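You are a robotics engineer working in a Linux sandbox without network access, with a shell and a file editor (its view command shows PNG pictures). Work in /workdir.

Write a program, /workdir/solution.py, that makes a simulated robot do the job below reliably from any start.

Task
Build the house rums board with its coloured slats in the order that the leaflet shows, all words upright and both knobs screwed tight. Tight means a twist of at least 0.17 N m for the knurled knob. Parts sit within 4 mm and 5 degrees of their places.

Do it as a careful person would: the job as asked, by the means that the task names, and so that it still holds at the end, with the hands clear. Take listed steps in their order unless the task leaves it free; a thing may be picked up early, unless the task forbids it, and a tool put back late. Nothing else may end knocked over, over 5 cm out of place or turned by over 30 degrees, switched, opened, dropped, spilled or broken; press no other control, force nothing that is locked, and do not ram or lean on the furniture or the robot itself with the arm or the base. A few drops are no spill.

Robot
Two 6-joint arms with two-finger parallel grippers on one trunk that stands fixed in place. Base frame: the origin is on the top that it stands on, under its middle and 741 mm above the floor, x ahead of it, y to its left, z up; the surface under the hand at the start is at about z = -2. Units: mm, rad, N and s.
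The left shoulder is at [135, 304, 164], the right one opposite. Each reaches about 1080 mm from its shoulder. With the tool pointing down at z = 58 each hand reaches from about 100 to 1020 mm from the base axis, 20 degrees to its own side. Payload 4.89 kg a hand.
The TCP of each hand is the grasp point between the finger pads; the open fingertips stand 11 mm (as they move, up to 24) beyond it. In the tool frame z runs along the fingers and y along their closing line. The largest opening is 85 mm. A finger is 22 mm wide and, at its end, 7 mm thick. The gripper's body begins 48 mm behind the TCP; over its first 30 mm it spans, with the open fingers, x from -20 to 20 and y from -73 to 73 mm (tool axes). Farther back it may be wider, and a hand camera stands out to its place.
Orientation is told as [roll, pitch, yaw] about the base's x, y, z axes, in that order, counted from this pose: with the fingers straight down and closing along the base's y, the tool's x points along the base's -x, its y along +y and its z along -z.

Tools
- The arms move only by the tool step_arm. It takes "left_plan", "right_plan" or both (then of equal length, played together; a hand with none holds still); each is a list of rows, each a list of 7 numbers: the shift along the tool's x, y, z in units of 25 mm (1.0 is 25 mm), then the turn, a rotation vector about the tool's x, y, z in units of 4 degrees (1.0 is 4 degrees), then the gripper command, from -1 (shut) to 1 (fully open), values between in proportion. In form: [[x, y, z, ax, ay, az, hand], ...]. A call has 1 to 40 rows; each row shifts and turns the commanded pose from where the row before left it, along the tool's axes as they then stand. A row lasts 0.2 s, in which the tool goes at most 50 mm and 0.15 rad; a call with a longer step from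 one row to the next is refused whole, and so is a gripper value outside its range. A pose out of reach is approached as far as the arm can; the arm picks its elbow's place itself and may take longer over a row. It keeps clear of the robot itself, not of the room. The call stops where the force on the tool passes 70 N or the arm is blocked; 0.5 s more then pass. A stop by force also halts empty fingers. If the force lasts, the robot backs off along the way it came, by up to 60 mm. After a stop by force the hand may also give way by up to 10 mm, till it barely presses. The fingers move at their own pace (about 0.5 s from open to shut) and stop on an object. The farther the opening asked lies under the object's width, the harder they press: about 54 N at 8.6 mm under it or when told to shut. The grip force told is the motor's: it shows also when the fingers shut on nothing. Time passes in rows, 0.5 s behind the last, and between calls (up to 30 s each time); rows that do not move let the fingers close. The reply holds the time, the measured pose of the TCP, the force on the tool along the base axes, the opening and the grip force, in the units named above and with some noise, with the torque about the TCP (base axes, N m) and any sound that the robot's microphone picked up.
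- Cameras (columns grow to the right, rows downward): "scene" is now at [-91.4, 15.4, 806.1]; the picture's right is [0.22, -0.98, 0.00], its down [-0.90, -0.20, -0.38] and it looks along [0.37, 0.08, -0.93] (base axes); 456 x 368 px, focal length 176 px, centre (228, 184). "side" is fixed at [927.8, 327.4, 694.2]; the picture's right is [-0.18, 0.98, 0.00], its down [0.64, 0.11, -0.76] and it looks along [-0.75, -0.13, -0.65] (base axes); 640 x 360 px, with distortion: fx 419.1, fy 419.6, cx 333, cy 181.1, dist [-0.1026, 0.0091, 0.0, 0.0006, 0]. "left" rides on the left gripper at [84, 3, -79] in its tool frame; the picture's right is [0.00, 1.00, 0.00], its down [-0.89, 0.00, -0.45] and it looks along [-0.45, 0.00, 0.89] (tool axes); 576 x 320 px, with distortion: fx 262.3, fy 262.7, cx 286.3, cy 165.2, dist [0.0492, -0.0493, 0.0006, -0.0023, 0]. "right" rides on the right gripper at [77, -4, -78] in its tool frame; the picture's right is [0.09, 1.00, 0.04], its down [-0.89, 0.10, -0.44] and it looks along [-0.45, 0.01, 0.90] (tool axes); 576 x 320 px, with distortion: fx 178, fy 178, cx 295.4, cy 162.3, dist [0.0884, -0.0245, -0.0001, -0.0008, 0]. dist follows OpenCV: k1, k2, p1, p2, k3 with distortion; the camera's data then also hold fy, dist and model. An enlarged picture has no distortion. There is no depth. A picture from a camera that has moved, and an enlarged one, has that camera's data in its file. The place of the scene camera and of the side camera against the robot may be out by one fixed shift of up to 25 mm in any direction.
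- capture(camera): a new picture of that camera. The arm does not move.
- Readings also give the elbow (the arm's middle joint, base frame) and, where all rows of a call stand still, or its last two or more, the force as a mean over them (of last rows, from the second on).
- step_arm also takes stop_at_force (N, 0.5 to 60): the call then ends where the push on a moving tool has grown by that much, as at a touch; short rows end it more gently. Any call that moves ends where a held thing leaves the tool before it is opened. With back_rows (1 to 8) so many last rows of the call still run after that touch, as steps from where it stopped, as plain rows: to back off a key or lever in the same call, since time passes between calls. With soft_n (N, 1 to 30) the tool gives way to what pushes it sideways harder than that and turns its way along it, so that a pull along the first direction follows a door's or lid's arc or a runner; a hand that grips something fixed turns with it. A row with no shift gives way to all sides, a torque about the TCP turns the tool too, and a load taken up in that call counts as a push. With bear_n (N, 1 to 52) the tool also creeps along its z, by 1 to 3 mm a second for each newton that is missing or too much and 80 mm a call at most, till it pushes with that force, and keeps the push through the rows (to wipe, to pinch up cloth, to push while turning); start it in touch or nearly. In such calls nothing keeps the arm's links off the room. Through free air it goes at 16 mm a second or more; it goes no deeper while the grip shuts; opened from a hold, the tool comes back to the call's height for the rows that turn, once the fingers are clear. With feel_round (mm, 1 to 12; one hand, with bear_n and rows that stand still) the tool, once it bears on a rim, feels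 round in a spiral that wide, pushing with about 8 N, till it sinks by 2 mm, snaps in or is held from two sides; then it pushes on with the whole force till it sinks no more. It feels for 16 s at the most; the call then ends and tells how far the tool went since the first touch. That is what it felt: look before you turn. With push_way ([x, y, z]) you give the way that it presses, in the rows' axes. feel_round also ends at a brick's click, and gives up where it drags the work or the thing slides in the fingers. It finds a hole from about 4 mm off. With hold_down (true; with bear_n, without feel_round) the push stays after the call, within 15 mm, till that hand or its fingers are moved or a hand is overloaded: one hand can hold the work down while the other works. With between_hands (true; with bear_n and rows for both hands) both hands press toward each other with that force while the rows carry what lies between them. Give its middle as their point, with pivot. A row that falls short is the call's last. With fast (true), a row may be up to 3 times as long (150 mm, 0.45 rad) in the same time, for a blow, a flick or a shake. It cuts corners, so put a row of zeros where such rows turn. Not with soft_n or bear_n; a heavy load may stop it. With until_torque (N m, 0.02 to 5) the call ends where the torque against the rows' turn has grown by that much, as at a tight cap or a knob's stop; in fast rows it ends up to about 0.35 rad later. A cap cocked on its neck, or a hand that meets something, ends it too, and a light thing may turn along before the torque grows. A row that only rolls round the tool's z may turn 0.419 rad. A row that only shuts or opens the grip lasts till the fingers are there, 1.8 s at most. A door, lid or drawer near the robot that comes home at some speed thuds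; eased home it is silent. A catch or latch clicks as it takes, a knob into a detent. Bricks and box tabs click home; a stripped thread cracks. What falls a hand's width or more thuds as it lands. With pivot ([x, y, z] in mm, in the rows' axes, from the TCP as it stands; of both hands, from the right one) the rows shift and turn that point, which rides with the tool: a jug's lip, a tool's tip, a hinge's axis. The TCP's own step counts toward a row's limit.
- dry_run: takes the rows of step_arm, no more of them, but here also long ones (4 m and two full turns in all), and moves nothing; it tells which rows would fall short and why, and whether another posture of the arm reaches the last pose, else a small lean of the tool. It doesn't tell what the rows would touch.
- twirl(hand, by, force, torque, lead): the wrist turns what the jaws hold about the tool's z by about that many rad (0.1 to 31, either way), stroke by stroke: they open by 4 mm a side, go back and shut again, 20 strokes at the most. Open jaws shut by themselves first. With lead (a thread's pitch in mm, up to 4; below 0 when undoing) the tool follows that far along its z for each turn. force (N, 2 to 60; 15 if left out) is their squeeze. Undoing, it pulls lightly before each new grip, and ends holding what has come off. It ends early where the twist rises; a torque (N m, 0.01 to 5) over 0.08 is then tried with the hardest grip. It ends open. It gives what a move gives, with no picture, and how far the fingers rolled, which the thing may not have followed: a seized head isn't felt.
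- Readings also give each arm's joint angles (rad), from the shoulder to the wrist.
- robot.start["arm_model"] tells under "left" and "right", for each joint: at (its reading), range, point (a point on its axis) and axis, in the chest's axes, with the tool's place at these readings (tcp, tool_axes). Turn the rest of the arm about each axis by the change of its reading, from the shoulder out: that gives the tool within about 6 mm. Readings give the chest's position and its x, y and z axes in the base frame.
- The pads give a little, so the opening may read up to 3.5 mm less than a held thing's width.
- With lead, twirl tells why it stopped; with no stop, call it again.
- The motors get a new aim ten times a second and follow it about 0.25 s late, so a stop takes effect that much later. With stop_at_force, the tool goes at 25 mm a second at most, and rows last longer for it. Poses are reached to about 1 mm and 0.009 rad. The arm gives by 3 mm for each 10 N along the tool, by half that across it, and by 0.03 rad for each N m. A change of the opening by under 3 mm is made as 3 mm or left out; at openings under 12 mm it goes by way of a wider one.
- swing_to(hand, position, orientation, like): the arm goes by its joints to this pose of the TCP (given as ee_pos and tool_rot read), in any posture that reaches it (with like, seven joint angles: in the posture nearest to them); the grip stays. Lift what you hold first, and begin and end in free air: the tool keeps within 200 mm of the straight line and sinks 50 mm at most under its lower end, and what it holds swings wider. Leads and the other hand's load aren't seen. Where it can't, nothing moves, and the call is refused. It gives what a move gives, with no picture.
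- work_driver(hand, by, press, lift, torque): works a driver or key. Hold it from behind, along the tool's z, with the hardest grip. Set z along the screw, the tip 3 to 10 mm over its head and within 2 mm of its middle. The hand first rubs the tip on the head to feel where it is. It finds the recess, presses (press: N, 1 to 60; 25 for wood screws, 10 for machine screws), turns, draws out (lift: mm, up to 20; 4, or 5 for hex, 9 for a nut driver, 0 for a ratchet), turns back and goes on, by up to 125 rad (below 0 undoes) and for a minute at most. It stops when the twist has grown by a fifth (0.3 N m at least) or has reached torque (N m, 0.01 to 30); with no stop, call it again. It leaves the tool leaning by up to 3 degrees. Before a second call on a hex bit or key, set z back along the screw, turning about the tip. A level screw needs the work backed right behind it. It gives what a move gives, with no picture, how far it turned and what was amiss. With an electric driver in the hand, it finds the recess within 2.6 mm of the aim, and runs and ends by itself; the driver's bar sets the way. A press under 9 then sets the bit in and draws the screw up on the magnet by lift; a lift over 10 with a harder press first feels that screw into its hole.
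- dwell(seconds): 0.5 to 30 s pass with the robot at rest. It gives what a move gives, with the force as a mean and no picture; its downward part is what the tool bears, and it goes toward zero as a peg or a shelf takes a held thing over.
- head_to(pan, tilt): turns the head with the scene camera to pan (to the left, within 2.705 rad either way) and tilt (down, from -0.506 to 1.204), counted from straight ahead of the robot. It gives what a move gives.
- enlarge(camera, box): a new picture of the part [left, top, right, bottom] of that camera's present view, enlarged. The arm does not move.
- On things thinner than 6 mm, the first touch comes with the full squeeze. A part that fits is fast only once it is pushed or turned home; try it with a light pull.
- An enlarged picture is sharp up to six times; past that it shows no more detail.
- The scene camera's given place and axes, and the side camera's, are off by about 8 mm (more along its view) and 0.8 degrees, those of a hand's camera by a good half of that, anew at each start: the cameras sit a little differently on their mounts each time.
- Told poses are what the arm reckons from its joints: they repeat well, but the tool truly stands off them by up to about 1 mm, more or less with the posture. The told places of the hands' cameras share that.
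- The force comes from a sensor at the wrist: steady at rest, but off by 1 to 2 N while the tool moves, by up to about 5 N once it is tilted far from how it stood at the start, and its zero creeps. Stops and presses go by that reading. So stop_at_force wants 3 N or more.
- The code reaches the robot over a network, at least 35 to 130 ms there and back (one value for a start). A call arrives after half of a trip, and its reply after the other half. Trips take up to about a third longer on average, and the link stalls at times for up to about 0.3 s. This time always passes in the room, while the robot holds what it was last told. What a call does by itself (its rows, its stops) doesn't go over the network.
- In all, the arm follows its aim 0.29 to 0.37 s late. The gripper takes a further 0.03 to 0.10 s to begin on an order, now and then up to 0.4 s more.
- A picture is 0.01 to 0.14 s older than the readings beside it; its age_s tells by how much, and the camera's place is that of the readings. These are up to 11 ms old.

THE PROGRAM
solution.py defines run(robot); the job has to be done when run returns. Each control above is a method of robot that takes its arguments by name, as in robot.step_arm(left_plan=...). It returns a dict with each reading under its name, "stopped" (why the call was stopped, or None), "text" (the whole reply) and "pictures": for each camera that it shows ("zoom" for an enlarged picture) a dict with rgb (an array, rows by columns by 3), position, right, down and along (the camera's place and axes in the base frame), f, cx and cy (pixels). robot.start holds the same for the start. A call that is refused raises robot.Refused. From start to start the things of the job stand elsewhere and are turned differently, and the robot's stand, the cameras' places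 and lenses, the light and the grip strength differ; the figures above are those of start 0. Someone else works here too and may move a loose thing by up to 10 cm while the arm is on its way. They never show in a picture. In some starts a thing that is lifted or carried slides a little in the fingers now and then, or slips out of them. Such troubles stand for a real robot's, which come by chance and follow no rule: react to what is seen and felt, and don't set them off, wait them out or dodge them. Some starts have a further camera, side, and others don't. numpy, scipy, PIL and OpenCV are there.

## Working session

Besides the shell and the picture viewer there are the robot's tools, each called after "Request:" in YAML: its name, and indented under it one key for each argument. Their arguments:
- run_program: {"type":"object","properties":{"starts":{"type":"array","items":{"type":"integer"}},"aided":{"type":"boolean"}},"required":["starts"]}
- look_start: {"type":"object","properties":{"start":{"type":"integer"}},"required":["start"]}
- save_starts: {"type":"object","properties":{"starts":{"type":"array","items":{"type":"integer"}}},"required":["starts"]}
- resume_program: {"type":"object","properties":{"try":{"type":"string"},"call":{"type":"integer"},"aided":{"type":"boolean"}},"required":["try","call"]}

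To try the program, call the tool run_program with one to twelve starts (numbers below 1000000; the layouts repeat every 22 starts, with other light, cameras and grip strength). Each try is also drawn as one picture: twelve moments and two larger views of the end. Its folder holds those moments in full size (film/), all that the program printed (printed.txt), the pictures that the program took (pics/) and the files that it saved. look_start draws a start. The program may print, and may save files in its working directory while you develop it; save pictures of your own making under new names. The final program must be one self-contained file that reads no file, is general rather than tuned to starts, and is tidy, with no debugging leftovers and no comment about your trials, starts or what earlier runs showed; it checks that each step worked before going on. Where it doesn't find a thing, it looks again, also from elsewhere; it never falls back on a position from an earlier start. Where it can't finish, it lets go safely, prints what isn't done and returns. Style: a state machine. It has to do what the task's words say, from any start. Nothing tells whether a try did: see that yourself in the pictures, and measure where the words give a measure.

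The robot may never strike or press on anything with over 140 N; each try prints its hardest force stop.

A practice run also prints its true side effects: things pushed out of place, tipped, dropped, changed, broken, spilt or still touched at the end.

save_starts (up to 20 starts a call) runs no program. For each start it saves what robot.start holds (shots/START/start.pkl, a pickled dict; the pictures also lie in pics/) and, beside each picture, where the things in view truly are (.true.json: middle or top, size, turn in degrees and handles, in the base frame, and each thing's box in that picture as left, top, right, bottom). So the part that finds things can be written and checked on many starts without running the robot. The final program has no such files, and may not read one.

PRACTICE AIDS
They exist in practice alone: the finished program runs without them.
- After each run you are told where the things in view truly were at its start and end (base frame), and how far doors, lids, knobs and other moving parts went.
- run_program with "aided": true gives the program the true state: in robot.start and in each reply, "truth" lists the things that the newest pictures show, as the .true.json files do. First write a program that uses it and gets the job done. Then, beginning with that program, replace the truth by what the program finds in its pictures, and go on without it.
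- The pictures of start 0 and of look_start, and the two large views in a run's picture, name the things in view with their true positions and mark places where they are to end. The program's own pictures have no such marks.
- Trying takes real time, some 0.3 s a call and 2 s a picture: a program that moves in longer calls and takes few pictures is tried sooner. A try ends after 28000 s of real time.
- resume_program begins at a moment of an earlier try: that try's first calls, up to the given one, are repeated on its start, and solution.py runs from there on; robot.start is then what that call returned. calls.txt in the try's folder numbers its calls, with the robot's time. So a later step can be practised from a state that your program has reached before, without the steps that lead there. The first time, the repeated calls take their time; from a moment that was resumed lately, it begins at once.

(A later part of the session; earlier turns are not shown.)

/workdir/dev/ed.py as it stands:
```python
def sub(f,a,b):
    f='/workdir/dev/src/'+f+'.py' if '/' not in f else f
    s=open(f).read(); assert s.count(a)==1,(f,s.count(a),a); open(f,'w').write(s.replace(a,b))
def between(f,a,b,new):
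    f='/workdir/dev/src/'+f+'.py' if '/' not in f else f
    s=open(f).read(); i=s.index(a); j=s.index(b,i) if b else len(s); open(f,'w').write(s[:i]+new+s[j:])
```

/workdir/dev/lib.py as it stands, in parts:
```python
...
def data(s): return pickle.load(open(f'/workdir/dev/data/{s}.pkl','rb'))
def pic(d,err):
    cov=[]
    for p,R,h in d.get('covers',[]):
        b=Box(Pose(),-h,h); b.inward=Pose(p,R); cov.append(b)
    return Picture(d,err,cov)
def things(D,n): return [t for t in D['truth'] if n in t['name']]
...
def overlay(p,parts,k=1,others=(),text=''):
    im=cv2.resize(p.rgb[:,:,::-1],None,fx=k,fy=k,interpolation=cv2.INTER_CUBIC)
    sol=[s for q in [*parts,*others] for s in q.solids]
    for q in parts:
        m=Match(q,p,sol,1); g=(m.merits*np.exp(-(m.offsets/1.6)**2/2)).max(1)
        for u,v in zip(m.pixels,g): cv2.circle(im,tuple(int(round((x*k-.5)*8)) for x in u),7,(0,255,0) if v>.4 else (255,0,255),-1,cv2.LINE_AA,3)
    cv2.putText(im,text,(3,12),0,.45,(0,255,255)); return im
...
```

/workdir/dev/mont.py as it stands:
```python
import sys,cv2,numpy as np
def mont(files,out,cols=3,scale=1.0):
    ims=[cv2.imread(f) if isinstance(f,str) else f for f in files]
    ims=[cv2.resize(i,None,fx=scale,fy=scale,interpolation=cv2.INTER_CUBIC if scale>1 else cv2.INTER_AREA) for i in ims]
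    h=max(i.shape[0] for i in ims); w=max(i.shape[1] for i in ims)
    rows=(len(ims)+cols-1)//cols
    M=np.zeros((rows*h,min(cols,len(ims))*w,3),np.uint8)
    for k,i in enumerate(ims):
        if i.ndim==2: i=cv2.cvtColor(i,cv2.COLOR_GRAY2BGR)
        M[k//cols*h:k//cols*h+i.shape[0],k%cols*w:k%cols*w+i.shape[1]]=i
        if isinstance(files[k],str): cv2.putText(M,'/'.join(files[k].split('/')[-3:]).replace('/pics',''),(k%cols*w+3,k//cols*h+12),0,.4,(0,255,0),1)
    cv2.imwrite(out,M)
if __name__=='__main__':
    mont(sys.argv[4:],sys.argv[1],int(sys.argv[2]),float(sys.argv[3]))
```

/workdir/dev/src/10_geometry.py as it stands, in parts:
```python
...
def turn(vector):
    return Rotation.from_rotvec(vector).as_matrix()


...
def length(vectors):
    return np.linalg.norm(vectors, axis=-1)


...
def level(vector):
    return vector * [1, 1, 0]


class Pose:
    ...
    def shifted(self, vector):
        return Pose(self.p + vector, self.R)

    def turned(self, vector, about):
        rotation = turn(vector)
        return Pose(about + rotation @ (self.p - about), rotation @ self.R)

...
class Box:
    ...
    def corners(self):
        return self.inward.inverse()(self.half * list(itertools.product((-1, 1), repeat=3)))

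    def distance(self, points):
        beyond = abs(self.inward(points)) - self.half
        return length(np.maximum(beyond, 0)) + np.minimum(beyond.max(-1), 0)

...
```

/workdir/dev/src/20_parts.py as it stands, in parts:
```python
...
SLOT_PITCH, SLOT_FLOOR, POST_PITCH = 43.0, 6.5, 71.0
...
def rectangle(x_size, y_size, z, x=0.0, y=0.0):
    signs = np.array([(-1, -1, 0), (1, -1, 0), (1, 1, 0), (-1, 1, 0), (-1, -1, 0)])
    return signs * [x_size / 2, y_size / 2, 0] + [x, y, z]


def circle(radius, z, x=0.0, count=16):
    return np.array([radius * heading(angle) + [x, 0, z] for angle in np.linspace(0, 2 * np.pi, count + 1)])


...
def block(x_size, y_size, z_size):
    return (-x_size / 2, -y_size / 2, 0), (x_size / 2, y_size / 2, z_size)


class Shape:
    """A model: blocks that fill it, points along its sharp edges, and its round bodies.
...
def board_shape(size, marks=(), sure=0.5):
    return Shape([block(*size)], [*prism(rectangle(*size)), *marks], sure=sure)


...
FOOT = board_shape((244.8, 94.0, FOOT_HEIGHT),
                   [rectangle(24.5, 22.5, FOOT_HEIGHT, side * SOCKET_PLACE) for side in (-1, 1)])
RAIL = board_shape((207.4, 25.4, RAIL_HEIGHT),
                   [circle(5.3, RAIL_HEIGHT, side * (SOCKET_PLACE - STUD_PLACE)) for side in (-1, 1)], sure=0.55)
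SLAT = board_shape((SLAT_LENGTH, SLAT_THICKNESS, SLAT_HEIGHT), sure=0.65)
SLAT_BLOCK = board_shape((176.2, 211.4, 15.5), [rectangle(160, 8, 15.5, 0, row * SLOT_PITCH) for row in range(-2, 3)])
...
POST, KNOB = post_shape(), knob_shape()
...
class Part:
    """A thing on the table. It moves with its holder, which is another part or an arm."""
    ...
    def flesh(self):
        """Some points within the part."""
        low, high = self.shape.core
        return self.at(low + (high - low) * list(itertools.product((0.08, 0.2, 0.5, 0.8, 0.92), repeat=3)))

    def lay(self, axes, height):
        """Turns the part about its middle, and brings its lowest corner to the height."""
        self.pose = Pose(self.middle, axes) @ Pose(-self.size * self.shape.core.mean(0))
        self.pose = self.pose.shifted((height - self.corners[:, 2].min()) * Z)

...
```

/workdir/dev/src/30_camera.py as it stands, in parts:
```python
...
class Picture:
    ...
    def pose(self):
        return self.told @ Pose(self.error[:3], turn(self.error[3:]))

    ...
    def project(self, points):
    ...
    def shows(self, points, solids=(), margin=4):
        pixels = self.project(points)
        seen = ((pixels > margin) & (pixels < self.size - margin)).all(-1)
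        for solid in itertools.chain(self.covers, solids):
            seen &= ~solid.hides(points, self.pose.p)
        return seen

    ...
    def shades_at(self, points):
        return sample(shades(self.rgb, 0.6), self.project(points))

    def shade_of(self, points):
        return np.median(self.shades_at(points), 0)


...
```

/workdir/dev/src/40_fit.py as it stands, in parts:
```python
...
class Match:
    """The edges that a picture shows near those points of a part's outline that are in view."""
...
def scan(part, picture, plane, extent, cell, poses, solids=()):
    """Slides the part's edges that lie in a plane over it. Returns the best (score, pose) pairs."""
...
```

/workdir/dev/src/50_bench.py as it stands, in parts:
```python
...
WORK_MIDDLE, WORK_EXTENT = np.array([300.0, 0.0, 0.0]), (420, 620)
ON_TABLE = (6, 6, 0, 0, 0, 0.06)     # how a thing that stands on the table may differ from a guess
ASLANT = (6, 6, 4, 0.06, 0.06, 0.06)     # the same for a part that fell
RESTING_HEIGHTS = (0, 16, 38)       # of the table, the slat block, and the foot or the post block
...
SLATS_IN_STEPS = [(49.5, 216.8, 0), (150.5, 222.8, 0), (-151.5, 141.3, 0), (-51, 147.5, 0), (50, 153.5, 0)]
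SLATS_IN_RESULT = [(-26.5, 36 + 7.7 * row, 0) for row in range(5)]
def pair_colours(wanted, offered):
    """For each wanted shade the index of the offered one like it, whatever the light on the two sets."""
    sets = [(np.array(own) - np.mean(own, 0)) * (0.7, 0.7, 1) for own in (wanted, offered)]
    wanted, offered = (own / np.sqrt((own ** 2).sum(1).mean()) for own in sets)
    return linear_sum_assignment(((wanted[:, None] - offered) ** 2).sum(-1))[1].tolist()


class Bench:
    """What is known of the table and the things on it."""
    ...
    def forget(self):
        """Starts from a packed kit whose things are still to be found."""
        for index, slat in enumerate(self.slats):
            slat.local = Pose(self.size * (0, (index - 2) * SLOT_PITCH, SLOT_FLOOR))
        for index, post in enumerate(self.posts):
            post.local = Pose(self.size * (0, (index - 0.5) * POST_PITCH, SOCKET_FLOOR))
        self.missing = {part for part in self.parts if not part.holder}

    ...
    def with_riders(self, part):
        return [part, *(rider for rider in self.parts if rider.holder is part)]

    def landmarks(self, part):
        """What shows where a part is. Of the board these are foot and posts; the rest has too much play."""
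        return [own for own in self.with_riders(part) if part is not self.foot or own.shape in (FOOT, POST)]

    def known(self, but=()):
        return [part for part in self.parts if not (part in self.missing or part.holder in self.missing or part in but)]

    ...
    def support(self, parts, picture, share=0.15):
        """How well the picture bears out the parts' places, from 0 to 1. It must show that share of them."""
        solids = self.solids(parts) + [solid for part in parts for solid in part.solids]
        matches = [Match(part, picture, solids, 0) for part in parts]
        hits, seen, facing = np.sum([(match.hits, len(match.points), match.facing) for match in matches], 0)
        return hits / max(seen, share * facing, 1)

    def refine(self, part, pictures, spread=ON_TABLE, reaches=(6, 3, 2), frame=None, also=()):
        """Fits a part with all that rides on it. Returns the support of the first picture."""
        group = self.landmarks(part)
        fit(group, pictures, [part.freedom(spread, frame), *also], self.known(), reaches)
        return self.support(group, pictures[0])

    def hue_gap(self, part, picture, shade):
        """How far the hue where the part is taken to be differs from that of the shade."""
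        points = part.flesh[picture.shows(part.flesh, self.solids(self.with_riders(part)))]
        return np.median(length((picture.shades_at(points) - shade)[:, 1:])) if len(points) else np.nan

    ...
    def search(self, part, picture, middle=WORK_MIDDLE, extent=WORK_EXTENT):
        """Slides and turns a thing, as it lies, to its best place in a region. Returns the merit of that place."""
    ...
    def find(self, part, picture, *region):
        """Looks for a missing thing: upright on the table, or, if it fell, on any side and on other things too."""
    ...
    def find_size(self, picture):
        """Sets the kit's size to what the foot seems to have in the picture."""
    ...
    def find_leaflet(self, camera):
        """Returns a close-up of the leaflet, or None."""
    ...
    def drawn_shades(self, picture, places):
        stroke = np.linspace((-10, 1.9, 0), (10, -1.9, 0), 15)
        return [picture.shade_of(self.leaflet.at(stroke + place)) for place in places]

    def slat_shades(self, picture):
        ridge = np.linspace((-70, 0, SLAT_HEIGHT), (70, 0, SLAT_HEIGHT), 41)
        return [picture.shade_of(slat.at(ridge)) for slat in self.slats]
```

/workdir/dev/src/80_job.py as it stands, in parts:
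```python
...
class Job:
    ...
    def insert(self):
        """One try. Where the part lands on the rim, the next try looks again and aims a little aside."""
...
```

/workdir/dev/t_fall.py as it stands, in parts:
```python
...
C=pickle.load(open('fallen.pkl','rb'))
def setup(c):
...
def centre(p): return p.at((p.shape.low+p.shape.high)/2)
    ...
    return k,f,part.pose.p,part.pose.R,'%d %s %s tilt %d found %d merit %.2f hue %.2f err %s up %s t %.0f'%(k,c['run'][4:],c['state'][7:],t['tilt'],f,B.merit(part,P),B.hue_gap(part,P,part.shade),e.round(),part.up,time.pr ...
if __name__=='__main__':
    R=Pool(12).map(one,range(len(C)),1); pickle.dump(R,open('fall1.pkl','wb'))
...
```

```bash
cd /workdir/dev && cat > /tmp/e.py <<'E'
import sys; sys.path.insert(0,'/workdir/dev')
from ed import *
between('20_parts','    rim, neck = circle','\n\nFOOT =','''    underside = [circle(8.2, 0, count=24), circle(4.2, 0)]
    return Shape([block(17, 17, 13.9)], [dome[0], *underside], [[circle(12.25, 4.3, count=40), *dome]])
''')
E
python3 /tmp/e.py; cat > t_survey.py <<'E'
from lib import *
from multiprocessing import Pool
cv2.setNumThreads(1)
class Cam:
    def __init__(s,D,e): s.D,s.e=D,e
    def capture(s): return pic(s.D['wide'],s.e)
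    def close_up(s,*a): return pic(s.D['leaflet'],s.e)
def one(s):
    D=data(s); err=np.zeros(6); t0=time.time(); B=Bench(); B.forget(); L=B.find_leaflet(Cam(D,err)); M=pic(D['mosaic'],err)
    B.find_size(M); B.forget(); B.missing.remove(B.leaflet); out=[]; off=None
    for q in [q for q in B.parts if q in B.missing]:
        ok=B.find(q,M); ts=things(D,q.name)
        d=min([level(q.pose.p-t['centre']-(0 if off is None else off)) for t in ts] or [np.zeros(3)],key=length)
        if off is None: off=d
        around = level(q.middle) + circle(length(q.corners[0] - q.middle) + 20, B.table, count=24)
        out.append('%s %.2f %.2f %2.0f'%(q.name[:2] if ok else '!!',B.support(B.with_riders(q),M),B.hue_gap(q,M,M.shade_of(around)),length(d)))
    extra=[]
    for n,sh in(('k',KNOB),('r',RAIL),('s',SLAT),('f',FOOT)): extra.append(B.search(Part(n,sh,B.size),M))
    real=B.slat_shades(M); a,b=(pair_colours(B.drawn_shades(L,p),real) for p in(SLATS_IN_STEPS,SLATS_IN_RESULT))
    names=[min(things(D,' slat'),key=lambda t:length(level(B.slats[i].pose.p-off-t['centre'])))['name'][:3] for i in a]
    return ' '.join(map(str,(s,'%.2f'%B.size[0],'|'.join(out),np.array(extra),a==b,''.join(n[2] for n in names),'%.0fs'%(time.time()-t0))))
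if __name__=='__main__':
    for r in Pool(2).imap(one,range(22)): print(r)
E
time python3 t_survey.py
```

```text
0 0.96 fo 0.90 0.37 13|sl 0.80 0.47  2|po 0.74 0.37  4|ra 0.86 0.19  2|kn 0.88 0.78  3|kn 0.84 0.89  2 [0.44 0.51 0.   0.  ] True nfcnb 18s
1 0.98 fo 0.81 0.37 34|sl 0.72 0.55  0|po 0.78 0.51  2|ra 0.69 0.31  2|kn 0.87 0.84  3|kn 0.81 0.82  3 [0.37 0.44 0.   0.  ] True nbfnc 19s
2 1.01 fo 0.83 0.42 17|sl 0.72 0.40  4|po 0.56 0.42  4|ra 0.76 0.47  4|kn 0.78 0.85  3|kn 0.78 0.86  4 [0.   0.35 0.   0.51] True nbcnf 17s
3 0.96 fo 0.85 0.21 15|sl 0.70 0.25  3|po 0.67 0.21  2|ra 0.84 0.27  2|kn 0.86 0.69  2|kn 0.86 0.69  2 [0.43 0.38 0.   0.  ] True nbcnf 18s
4 1.02 fo 0.89 0.30 28|sl 0.77 0.47  5|po 0.68 0.44  2|ra 0.57 0.25  0|kn 0.86 0.98  3|kn 0.81 0.94  2 [0.   0.31 0.   0.34] True nfcnb 17s
5 1.03 fo 0.90 0.29 14|sl 0.74 0.31  4|po 0.68 0.27  3|ra 0.87 0.30  4|kn 0.84 0.79  5|kn 0.83 0.80  4 [0.39 0.36 0.   0.  ] True nfcbn 17s
6 1.01 fo 0.88 0.36 12|sl 0.75 0.46  6|po 0.64 0.44  8|ra 0.87 0.39  5|kn 0.82 0.87  6|kn 0.79 0.94  4 [0.42 0.31 0.   0.  ] True nfcbn 17s
7 0.99 fo 0.84 0.48 32|sl 0.73 0.38  2|po 0.64 0.40  0|ra 0.84 0.39  3|kn 0.88 0.82  3|kn 0.82 0.73  4 [0.   0.47 0.   0.  ] True fnbcn 17s
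8 0.99 fo 0.86 0.40 11|sl 0.79 0.26  3|po 0.78 0.24  1|ra 0.88 0.31  1|kn 0.84 0.95  1|kn 0.83 0.96  2 [0.   0.36 0.37 0.  ] True fcnbn 17s
9 0.95 fo 0.90 0.27 12|sl 0.74 0.42  0|po 0.76 0.41  5|ra 0.85 0.47  3|kn 0.88 1.20  6|kn 0.83 1.18  3 [0.53 0.   0.   0.39] True nfcnb 17s
10 1.02 fo 0.87 0.25 28|sl 0.76 0.45  2|po 0.77 0.45  2|ra 0.84 0.38  2|kn 0.84 1.03  0|kn 0.81 0.98  1 [0.34 0.43 0.33 0.34] True nbcnf 17s
11 0.98 fo 0.88 0.25 28|sl 0.74 0.33  0|po 0.73 0.26  0|ra 0.88 0.23  5|kn 0.87 0.97  9|kn 0.84 0.99  6 [0.4  0.4  0.54 0.32] True fbcnn 17s
12 0.97 fo 0.88 0.40 17|sl 0.68 0.34  3|po 0.69 0.33  2|ra 0.89 0.28  3|kn 0.79 1.04  2|kn 0.78 1.06  4 [0.39 0.32 0.56 0.  ] True bnncf 17s
13 1.05 fo 0.90 0.35  3|sl 0.77 0.49  0|po 0.69 0.49  4|ra 0.84 0.30  2|kn 0.86 1.02  3|kn 0.85 1.02  5 [0.37 0.44 0.   0.  ] True bnncf 17s
14 0.96 fo 0.82 0.37 14|sl 0.72 0.60  5|po 0.75 0.60  5|ra 0.76 0.37  3|kn 0.79 1.24  4|kn 0.78 1.31  4 [0.   0.33 0.   0.35] True nbcnf 17s
15 0.96 fo 0.88 0.30 20|sl 0.80 0.54  4|po 0.66 0.54  3|ra 0.89 0.32  1|kn 0.90 0.66  1|kn 0.87 0.65  1 [0.   0.43 0.   0.  ] True bfcnn 17s
16 1.08 fo 0.86 0.41 30|sl 0.51 0.48  0|po 0.73 0.49 11|ra 0.80 0.36  7|kn 0.84 0.91  8|kn 0.83 0.88 10 [0 0 0 0] True nfnbc 16s
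17 0.95 fo 0.90 0.33 31|sl 0.77 0.46  4|po 0.75 0.47  3|ra 0.76 0.27  5|kn 0.93 0.80  4|kn 0.85 0.79  3 [0.41 0.   0.   0.34] True nbfnc 17s
18 0.95 fo 0.88 0.69 13|sl 0.77 0.53  2|po 0.75 0.49  2|ra 0.82 0.44  1|kn 0.88 1.03  1|kn 0.78 1.14  1 [0.42 0.   0.   0.  ] True nfcnb 16s
19 1.02 fo 0.87 0.32 33|sl 0.70 0.40  6|po 0.73 0.39  3|ra 0.85 0.39  3|kn 0.86 1.00  4|kn 0.80 1.04  6 [0.27 0.26 0.   0.  ] True bnncf 16s
20 0.97 fo 0.91 0.33 26|sl 0.77 0.34  0|po 0.70 0.32  0|ra 0.82 0.26  2|kn 0.75 1.21  5|!! 0.02 0.01 66 [0.4  0.48 0.38 0.  ] True nfcnb 16s
21 0.99 fo 0.85 0.49 31|sl 0.71 0.57  7|po 0.64 0.56  3|ra 0.87 0.48  6|kn 0.85 0.90  4|kn 0.79 0.94  2 [0.   0.4  0.   0.51] True bnncf 16s
real	3m8.150s
user	6m4.060s
sys	0m4.218s
```

```bash
cd /workdir/dev && cat > /tmp/e.py <<'E'
import sys; sys.path.insert(0,'/workdir/dev')
from ed import *
between('20_parts','SLAT_BLOCK = ','POST, KNOB =','''SLAT_BLOCK = board_shape((176.2, 211.4, 15.5))
POST_BLOCK = board_shape((70.5, 137.0, 35.2))
SLOTS = Shape(SLAT_BLOCK.blocks, [rectangle(160, 8, 15.5, 0, row * SLOT_PITCH) for row in range(-2, 3)])
SOCKETS = Shape(POST_BLOCK.blocks, [rectangle(24.5, 22.5, 35.2, 0, side * POST_PITCH / 2) for side in (-1, 1)])
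''')
between('50_bench','    def hue_gap','    def track','''    def unexplained(self, picture):
        """A copy of the picture in which the edges of the known things count for little."""
        view, solids = copy(picture), self.solids()
        view.weights = np.ones_like(picture.weights)
        hollows = [Part("hollows", shape, self.size, holder=holder)
                   for shape, holder in ((SLOTS, self.slat_block), (SOCKETS, self.post_block))]
        for part in self.known() + hollows:
            match = Match(part, picture, solids, 0)
            strokes = np.round(16 * (match.strokes - 0.5)).astype(np.int32)
            cv2.polylines(view.weights, list(strokes), False, 0.35, round(1.5 * match.tolerance), shift=4)
        return view

    def stands_out(self, part, picture):
        """Whether the hue where the part is taken to be differs from that of the table around it."""
        points = part.flesh[picture.shows(part.flesh, self.solids(self.with_riders(part)))]
        around = level(part.middle) + circle(length(part.corners[0] - part.middle) + 20, self.table, count=24)
        gaps = length((picture.shades_at(points) - picture.shade_of(around))[:, 1:]) if len(points) else 0
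        return np.median(gaps) > (0.25 if part.shape is KNOB else 0.08)

    def stands_free(self, part):
        return all(solid.distance(part.middle) > -3 for solid in self.solids(self.with_riders(part)))

    def merit(self, part, picture):
        """The support for a part that is looked for."""
        support = self.support(self.landmarks(part), picture, 0.45)
        return support * (self.stands_free(part) and self.stands_out(part, picture))

    def search(self, part, picture, middle=WORK_MIDDLE, extent=WORK_EXTENT):
        """Slides and turns a thing, as it lies, to its best place in a region. Returns the merit of that place."""
        part.pose = part.pose.shifted(level(middle - part.middle))
        top, best = part.top, (0, part.pose)
        yaws = [0] if part.shape is KNOB else np.radians(np.arange(-90, 90, 2.5))
        poses = [part.pose.turned(yaw * top.R[:, 2], top.p) for yaw in yaws]
        others = self.solids(self.with_riders(part))
        if part in self.strays:
            others = self.leaflet.solids
        for _, part.pose in scan(part, picture, top, extent, 1.5 if part.shape is KNOB else 2.5, poses, others):
            self.refine(part, [picture], ASLANT if part in self.strays else ON_TABLE, (6, 5, 3, 2))
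            best = max(best, (self.merit(part, picture), part.pose), key=first)
        merit, part.pose = best
        return merit

    def settle(self, part, tries):
        """Takes the best of the (merit, pose) pairs, if it is good enough. Else the part keeps the first pose."""
        merit, pose = max(tries, key=first)
        found = merit >= part.shape.sure
        part.pose = pose if found else tries[0][1]
        if found:
            self.missing.discard(part)
        return found

    def recall(self, part, picture, guesses):
        """Looks for a missing part where it has been, or was to go."""
        tries = [(0, part.pose)]
        for part.pose in [part.pose, *part.haunts, *guesses] if part in self.strays else []:
            self.refine(part, [picture], ASLANT)
            tries.append((self.merit(part, picture) - 0.1, part.pose))
        return self.settle(part, tries)

    def identify(self, part, pictures):
        self.refine(part, pictures, ASLANT)
        return True

    def find(self, part, picture, *region):
        """Looks for a missing thing: upright on the table, or, if it fell, on any side and on other things too."""
        tries, postures = [(0, part.pose)], [(0, 0)]
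        if part in self.strays:
            postures = itertools.product([0] if part.shape is KNOB else [0, np.pi / 2], RESTING_HEIGHTS)
        for roll, height in postures:
            part.lay(turn(roll * X), self.table + height)
            tries.append((self.search(part, picture, *region), part.pose))
        return self.settle(part, tries)

''')
E
python3 /tmp/e.py; cat > t_cand.py <<'E'
from t_fall import *
def one(k):
    c=C[k]; P,B,part,t,ts=setup(c); t0=time.process_time(); V=B.unexplained(P); out=[]
    for part.pose in part.haunts:
        B.refine(part,[V],ASLANT); out.append((B.support([part],V,.45),B.merit(part,V)>0,part.pose,'h'))
    for roll,h in itertools.product([0] if part.shape is KNOB else [0,np.pi/2],RESTING_HEIGHTS):
        part.lay(turn(roll*X),B.table+h); m=B.search(part,V); out.append((m,m>0,part.pose,'%d/%d'%(roll,h)))
    T=c['mosaic']['truth']; res=[]
    for m,ok,part.pose,tag in sorted(out,key=first)[::-1]:
        u=min(T+[t],key=lambda u:length(P.project(centre(part))-P.project(np.array(u['centre'])))); d=length(P.project(centre(part))-P.project(np.array(u['centre'])))
        res.append((round(m,2),ok,tag,('TRUE' if u['centre']==t['centre'] else u['name'][:4]) if d<12 else '-'))
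    tr=max([r for r in res if r[3]=='TRUE'],default=None); fa=max([r for r in res if r[3]=='-'],default=None); ot=max([r for r in res if r[3] not in('-','TRUE')],default=None)
    f=lambda r:'%.2f%s %s %s'%(r[0],'' if r[1] else '!',r[2],r[3] if r[3] not in('-','TRUE') else '') if r else 'none'
    return '%d %s %d: T %s F %s O %s'%(k,c['state'][-4:],t['tilt'],f(tr),f(fa),f(ot))
if __name__=='__main__':
    for r in Pool(2).imap(one,range(len(C))): print(r)
E
time python3 t_cand.py
```

```text
0 groo 16: T none F 0.44 0/16  O none
1 groo 0: T 0.64 h  F 0.42 0/16  O none
2 bana 90: T none F 0.72 1/0  O none
3 titl 0: T 0.89 0/16  F none O none
4 knur 0: T 0.88 0/38  F 0.54 0/0  O none
5 knur 180: T 0.88 0/0  F 0.11! h  O 0.88 0/38 knur
6 groo 0: T 0.73 0/0  F 0.49 1/16  O none
7 groo 90: T none F 0.53 1/38  O 0.75 0/0 groo
8 coff 90: T 0.60 1/16  F 0.66 0/0  O none
9 titl 0: T 0.81 0/0  F 0.19! h  O none
10 knur 0: T 0.91 h  F none O none
11 knur 0: T 0.32 h  F none O 0.91 0/0 knur
12 groo 0: T 0.77 h  F 0.35 1/38  O none
13 groo 101: T 0.56 1/38  F 0.80 1/0  O 0.53 0/0 groo
14 mint 90: T 0.75 1/16  F 0.17 h  O 0.80 0/0 groo
15 hibi 0: T 0.57 h  F none O 0.80 0/0 groo
16 titl 0: T 0.80 h  F none O none
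17 knur 180: T 0.83 0/0  F 0.17! h  O none
18 knur 180: T 0.83 h  F none O none
19 bana 90: T 0.82 1/0  F 0.26 h  O 0.39 0/38 coco
20 coff 5: T 0.54 0/38  F 0.37 h  O 0.82 1/0 bana
21 coco 0: T 0.80 0/38  F 0.46 0/0  O 0.82 1/0 bana
22 hibi 85: T 0.75 1/0  F 0.30 0/16  O 0.81 0/38 coco
23 mint 70: T 0.74 1/0  F 0.46 0/0  O 0.81 0/38 coco
24 titl 0: T 0.81 h  F none O none
25 knur 0: T 0.89 0/0  F 0.22! h  O none
26 knur 0: T 0.92 0/0  F 0.19! h  O none
27 mint 90: T 0.62 1/38  F 0.72 1/16  O none
28 hibi 88: T 0.82 1/16  F 0.27 h  O none
29 coff 90: T 0.32 h  F 0.00! 0/38  O 0.83 1/0 hibi
30 coco 90: T none F 0.14 h  O 0.83 1/0 hibi
31 titl 102: T 0.84 1/16  F 0.64 1/38  O none
32 knur 0: T 0.94 0/0  F 0.19! h  O none
33 knur 180: T none F 0.25! h  O 0.94 0/0 knur
34 mint 90: T 0.50 1/16  F 0.47 1/38  O none
35 coco 0: T 0.55 h  F 0.57 1/38  O 0.61 1/16 mint
36 bana 94: T 0.86 1/0  F 0.26 h  O none
37 hibi 0: T none F 0.18 h  O 0.86 1/0 bana
38 titl 90: T 0.80 1/0  F 0.24! h  O none
39 knur 0: T 0.90 0/0  F 0.16! h  O none
40 knur 180: T none F 0.08! h  O 0.92 0/0 knur
41 mint 90: T 0.67 1/16  F 0.47 1/38  O none
42 hibi 90: T 0.62 1/38  F 0.43 0/38  O none
43 coff 90: T 0.88 1/0  F 0.42 0/38  O none
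44 titl 0: T 0.78 h  F none O none
45 knur 90: T 0.69 0/0  F 0.14! h  O none
46 knur 0: T 0.78 h  F none O none
47 groo 104: T 0.65 1/16  F 0.13 0/0  O none
48 groo 102: T none F 0.31 0/16  O 0.65 1/16 groo
49 hibi 90: T 0.78 1/0  F 0.80 0/16  O 0.75 1/16 groo
50 mint 0: T 0.64 h  F 0.80 0/16  O 0.77 1/0 groo
51 titl 90: T 0.70 1/0  F 0.18! h  O none
52 knur 0: T 0.88 0/0  F 0.27! h  O none
53 mint 90: T none F 0.71 1/16  O none
54 hibi 90: T 0.67 1/38  F 0.70 1/16  O none
55 coco 90: T none F 0.71 1/0  O none
56 titl 0: T 0.86 h  F none O none
57 knur 0: T 0.88 0/0  F 0.21! h  O none
58 knur 0: T none F 0.31! h  O 0.87 0/0 knur
59 mint 92: T 0.82 1/0  F 0.69 h  O none
60 coco 0: T 0.80 0/0  F 0.66 1/38  O 0.83 1/0 mint
61 bana 0: T 0.80 0/0  F 0.38 h  O 0.83 1/0 mint
62 hibi 90: T none F 0.52 h  O 0.82 1/0 mint
63 titl 90: T 0.64 1/0  F 0.24! h  O none
64 groo 90: T none F 0.70 1/16  O none
65 groo 90: T 0.80 1/0  F 0.27 0/0  O none
66 bana 7: T 0.89 0/0  F 0.82 1/0  O none
67 coff 89: T none F 0.82 1/0  O none
68 titl 90: T 0.87 1/0  F 0.21! h  O none
69 knur 0: T 0.83 h  F none O none
70 knur 180: T none F 0.15! h  O 0.84 0/0 knur
71 bana 90: T 0.69 1/38  F 0.71 1/0  O none
72 coff 88: T none F 0.70 1/0  O 0.53 1/38 coco
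73 coco 4: T none F 0.69 1/0  O none
74 hibi 0: T none F 0.70 1/0  O none
75 mint 90: T none F 0.69 1/0  O none
76 titl 90: T 0.85 1/0  F 0.27! h  O none
77 knur 90: T none F 0.57 0/38  O none
78 knur 0: T 0.89 0/0  F 0.17! h  O none
real	4m3.033s
user	7m58.558s
sys	0m1.882s
```

```bash
cd /workdir/dev && cat > t_v.py <<'E'
from t_fall import *
def one(k):
    c=C[k]; P,B,part,t,ts=setup(c); V=B.unexplained(P); out=[]
    for roll,h in itertools.product([0] if part.shape is KNOB else [0,np.pi/2],RESTING_HEIGHTS):
        part.lay(turn(roll*X),B.table+h); m=B.search(part,V); out.append((m,part.pose))
    T=c['mosaic']['truth']
    for m,part.pose in sorted(out,key=first)[::-1]:
        if min(length(P.project(centre(part))-P.project(np.array(u['centre']))) for u in T+[t])>12: break
    im=overlay(V,[part],2,B.known()); im=(im*cv2.resize(0.5+0.5*V.weights,None,fx=2,fy=2)[...,None]**0).astype(np.uint8)
    cv2.circle(im,tuple((2*P.project(np.array(t['centre']))).astype(int)),4,(255,255,0),1)
    im=cv2.getRectSubPix(im,(340,300),tuple(map(float,2*P.project(centre(part))))); cv2.putText(im,'%d %.2f'%(k,m),(3,12),0,.45,(0,255,255)); return im
if __name__=='__main__':
    mont(Pool(2).map(one,list(map(int,sys.argv[1:]))),'m.png',4,1)
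E
python3 t_v.py 2 8 13 27 31 49 53 60 64 66 71 77
```

```text
(no output)
```

View /workdir/dev/m.png

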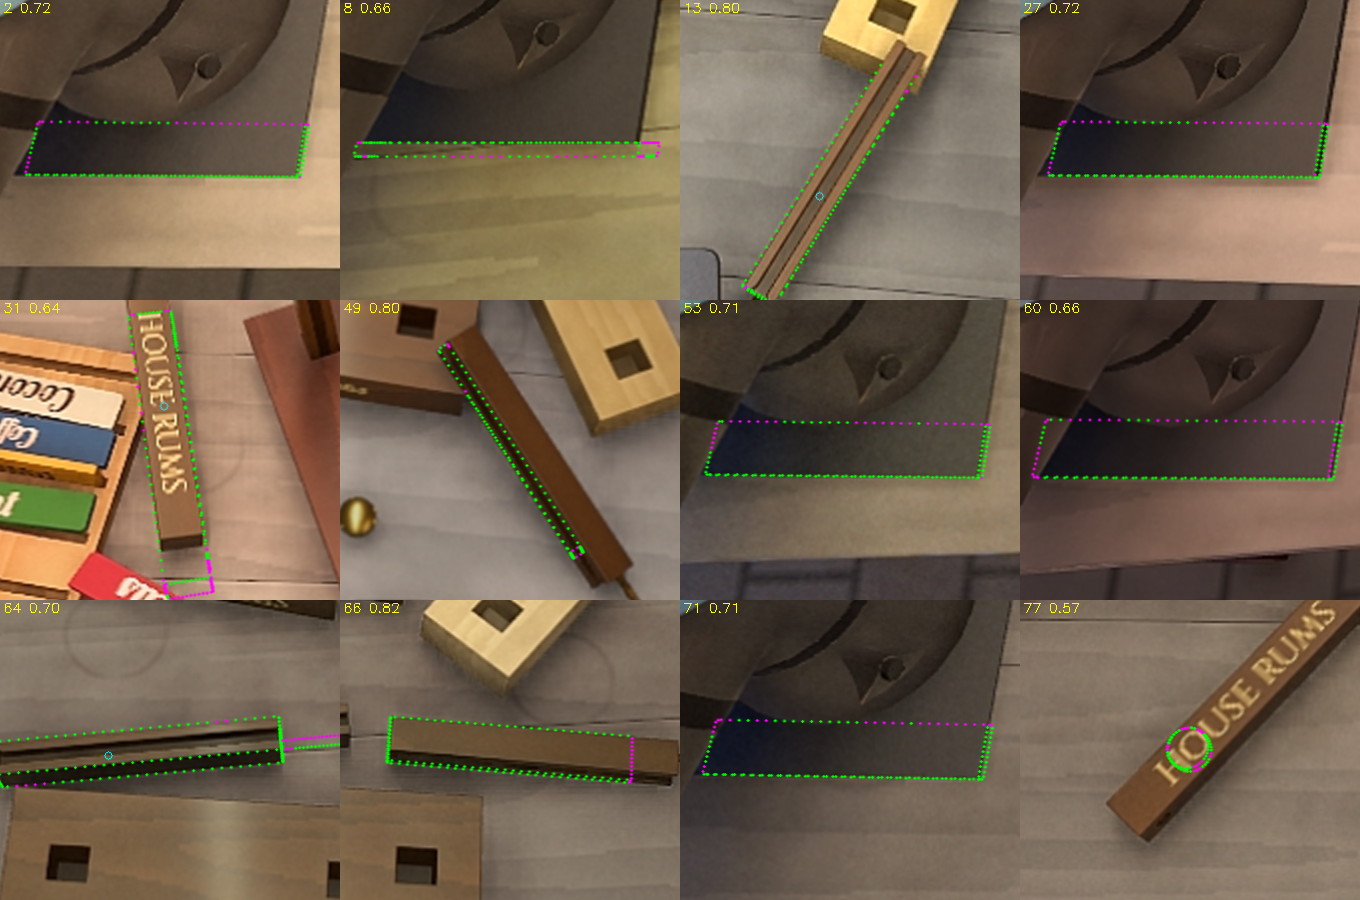

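```bash
cd /workdir/dev && cat > t_v.py <<'E'
from t_fall import *
ims=[]
for k in (2,27,53):
    P,B,part,t,ts=setup(C[k])
    x,y=np.meshgrid(np.arange(760,-260,-2.),np.arange(700,-700,-2.),indexing='ij')
    im=P.colours(np.stack([x,y,0*x+B.table],-1))[:,:,::-1].astype(np.uint8).copy()
    for X_ in range(-200,760,100): cv2.putText(im,str(X_),(0,int((760-X_)/2)+4),0,.35,(0,255,255))
    for Y_ in range(-600,700,200): cv2.putText(im,str(Y_),(int((700-Y_)/2)-12,505),0,.35,(0,255,255))
    for X_ in range(-200,760,100):
        for Y_ in range(-600,700,100): cv2.circle(im,(int((700-Y_)/2),int((760-X_)/2)),1,(0,255,255),-1)
    ims.append(im)
mont(ims[:2],'m.png',2,1)
E
python3 t_v.py
```

```text
(no output)
```

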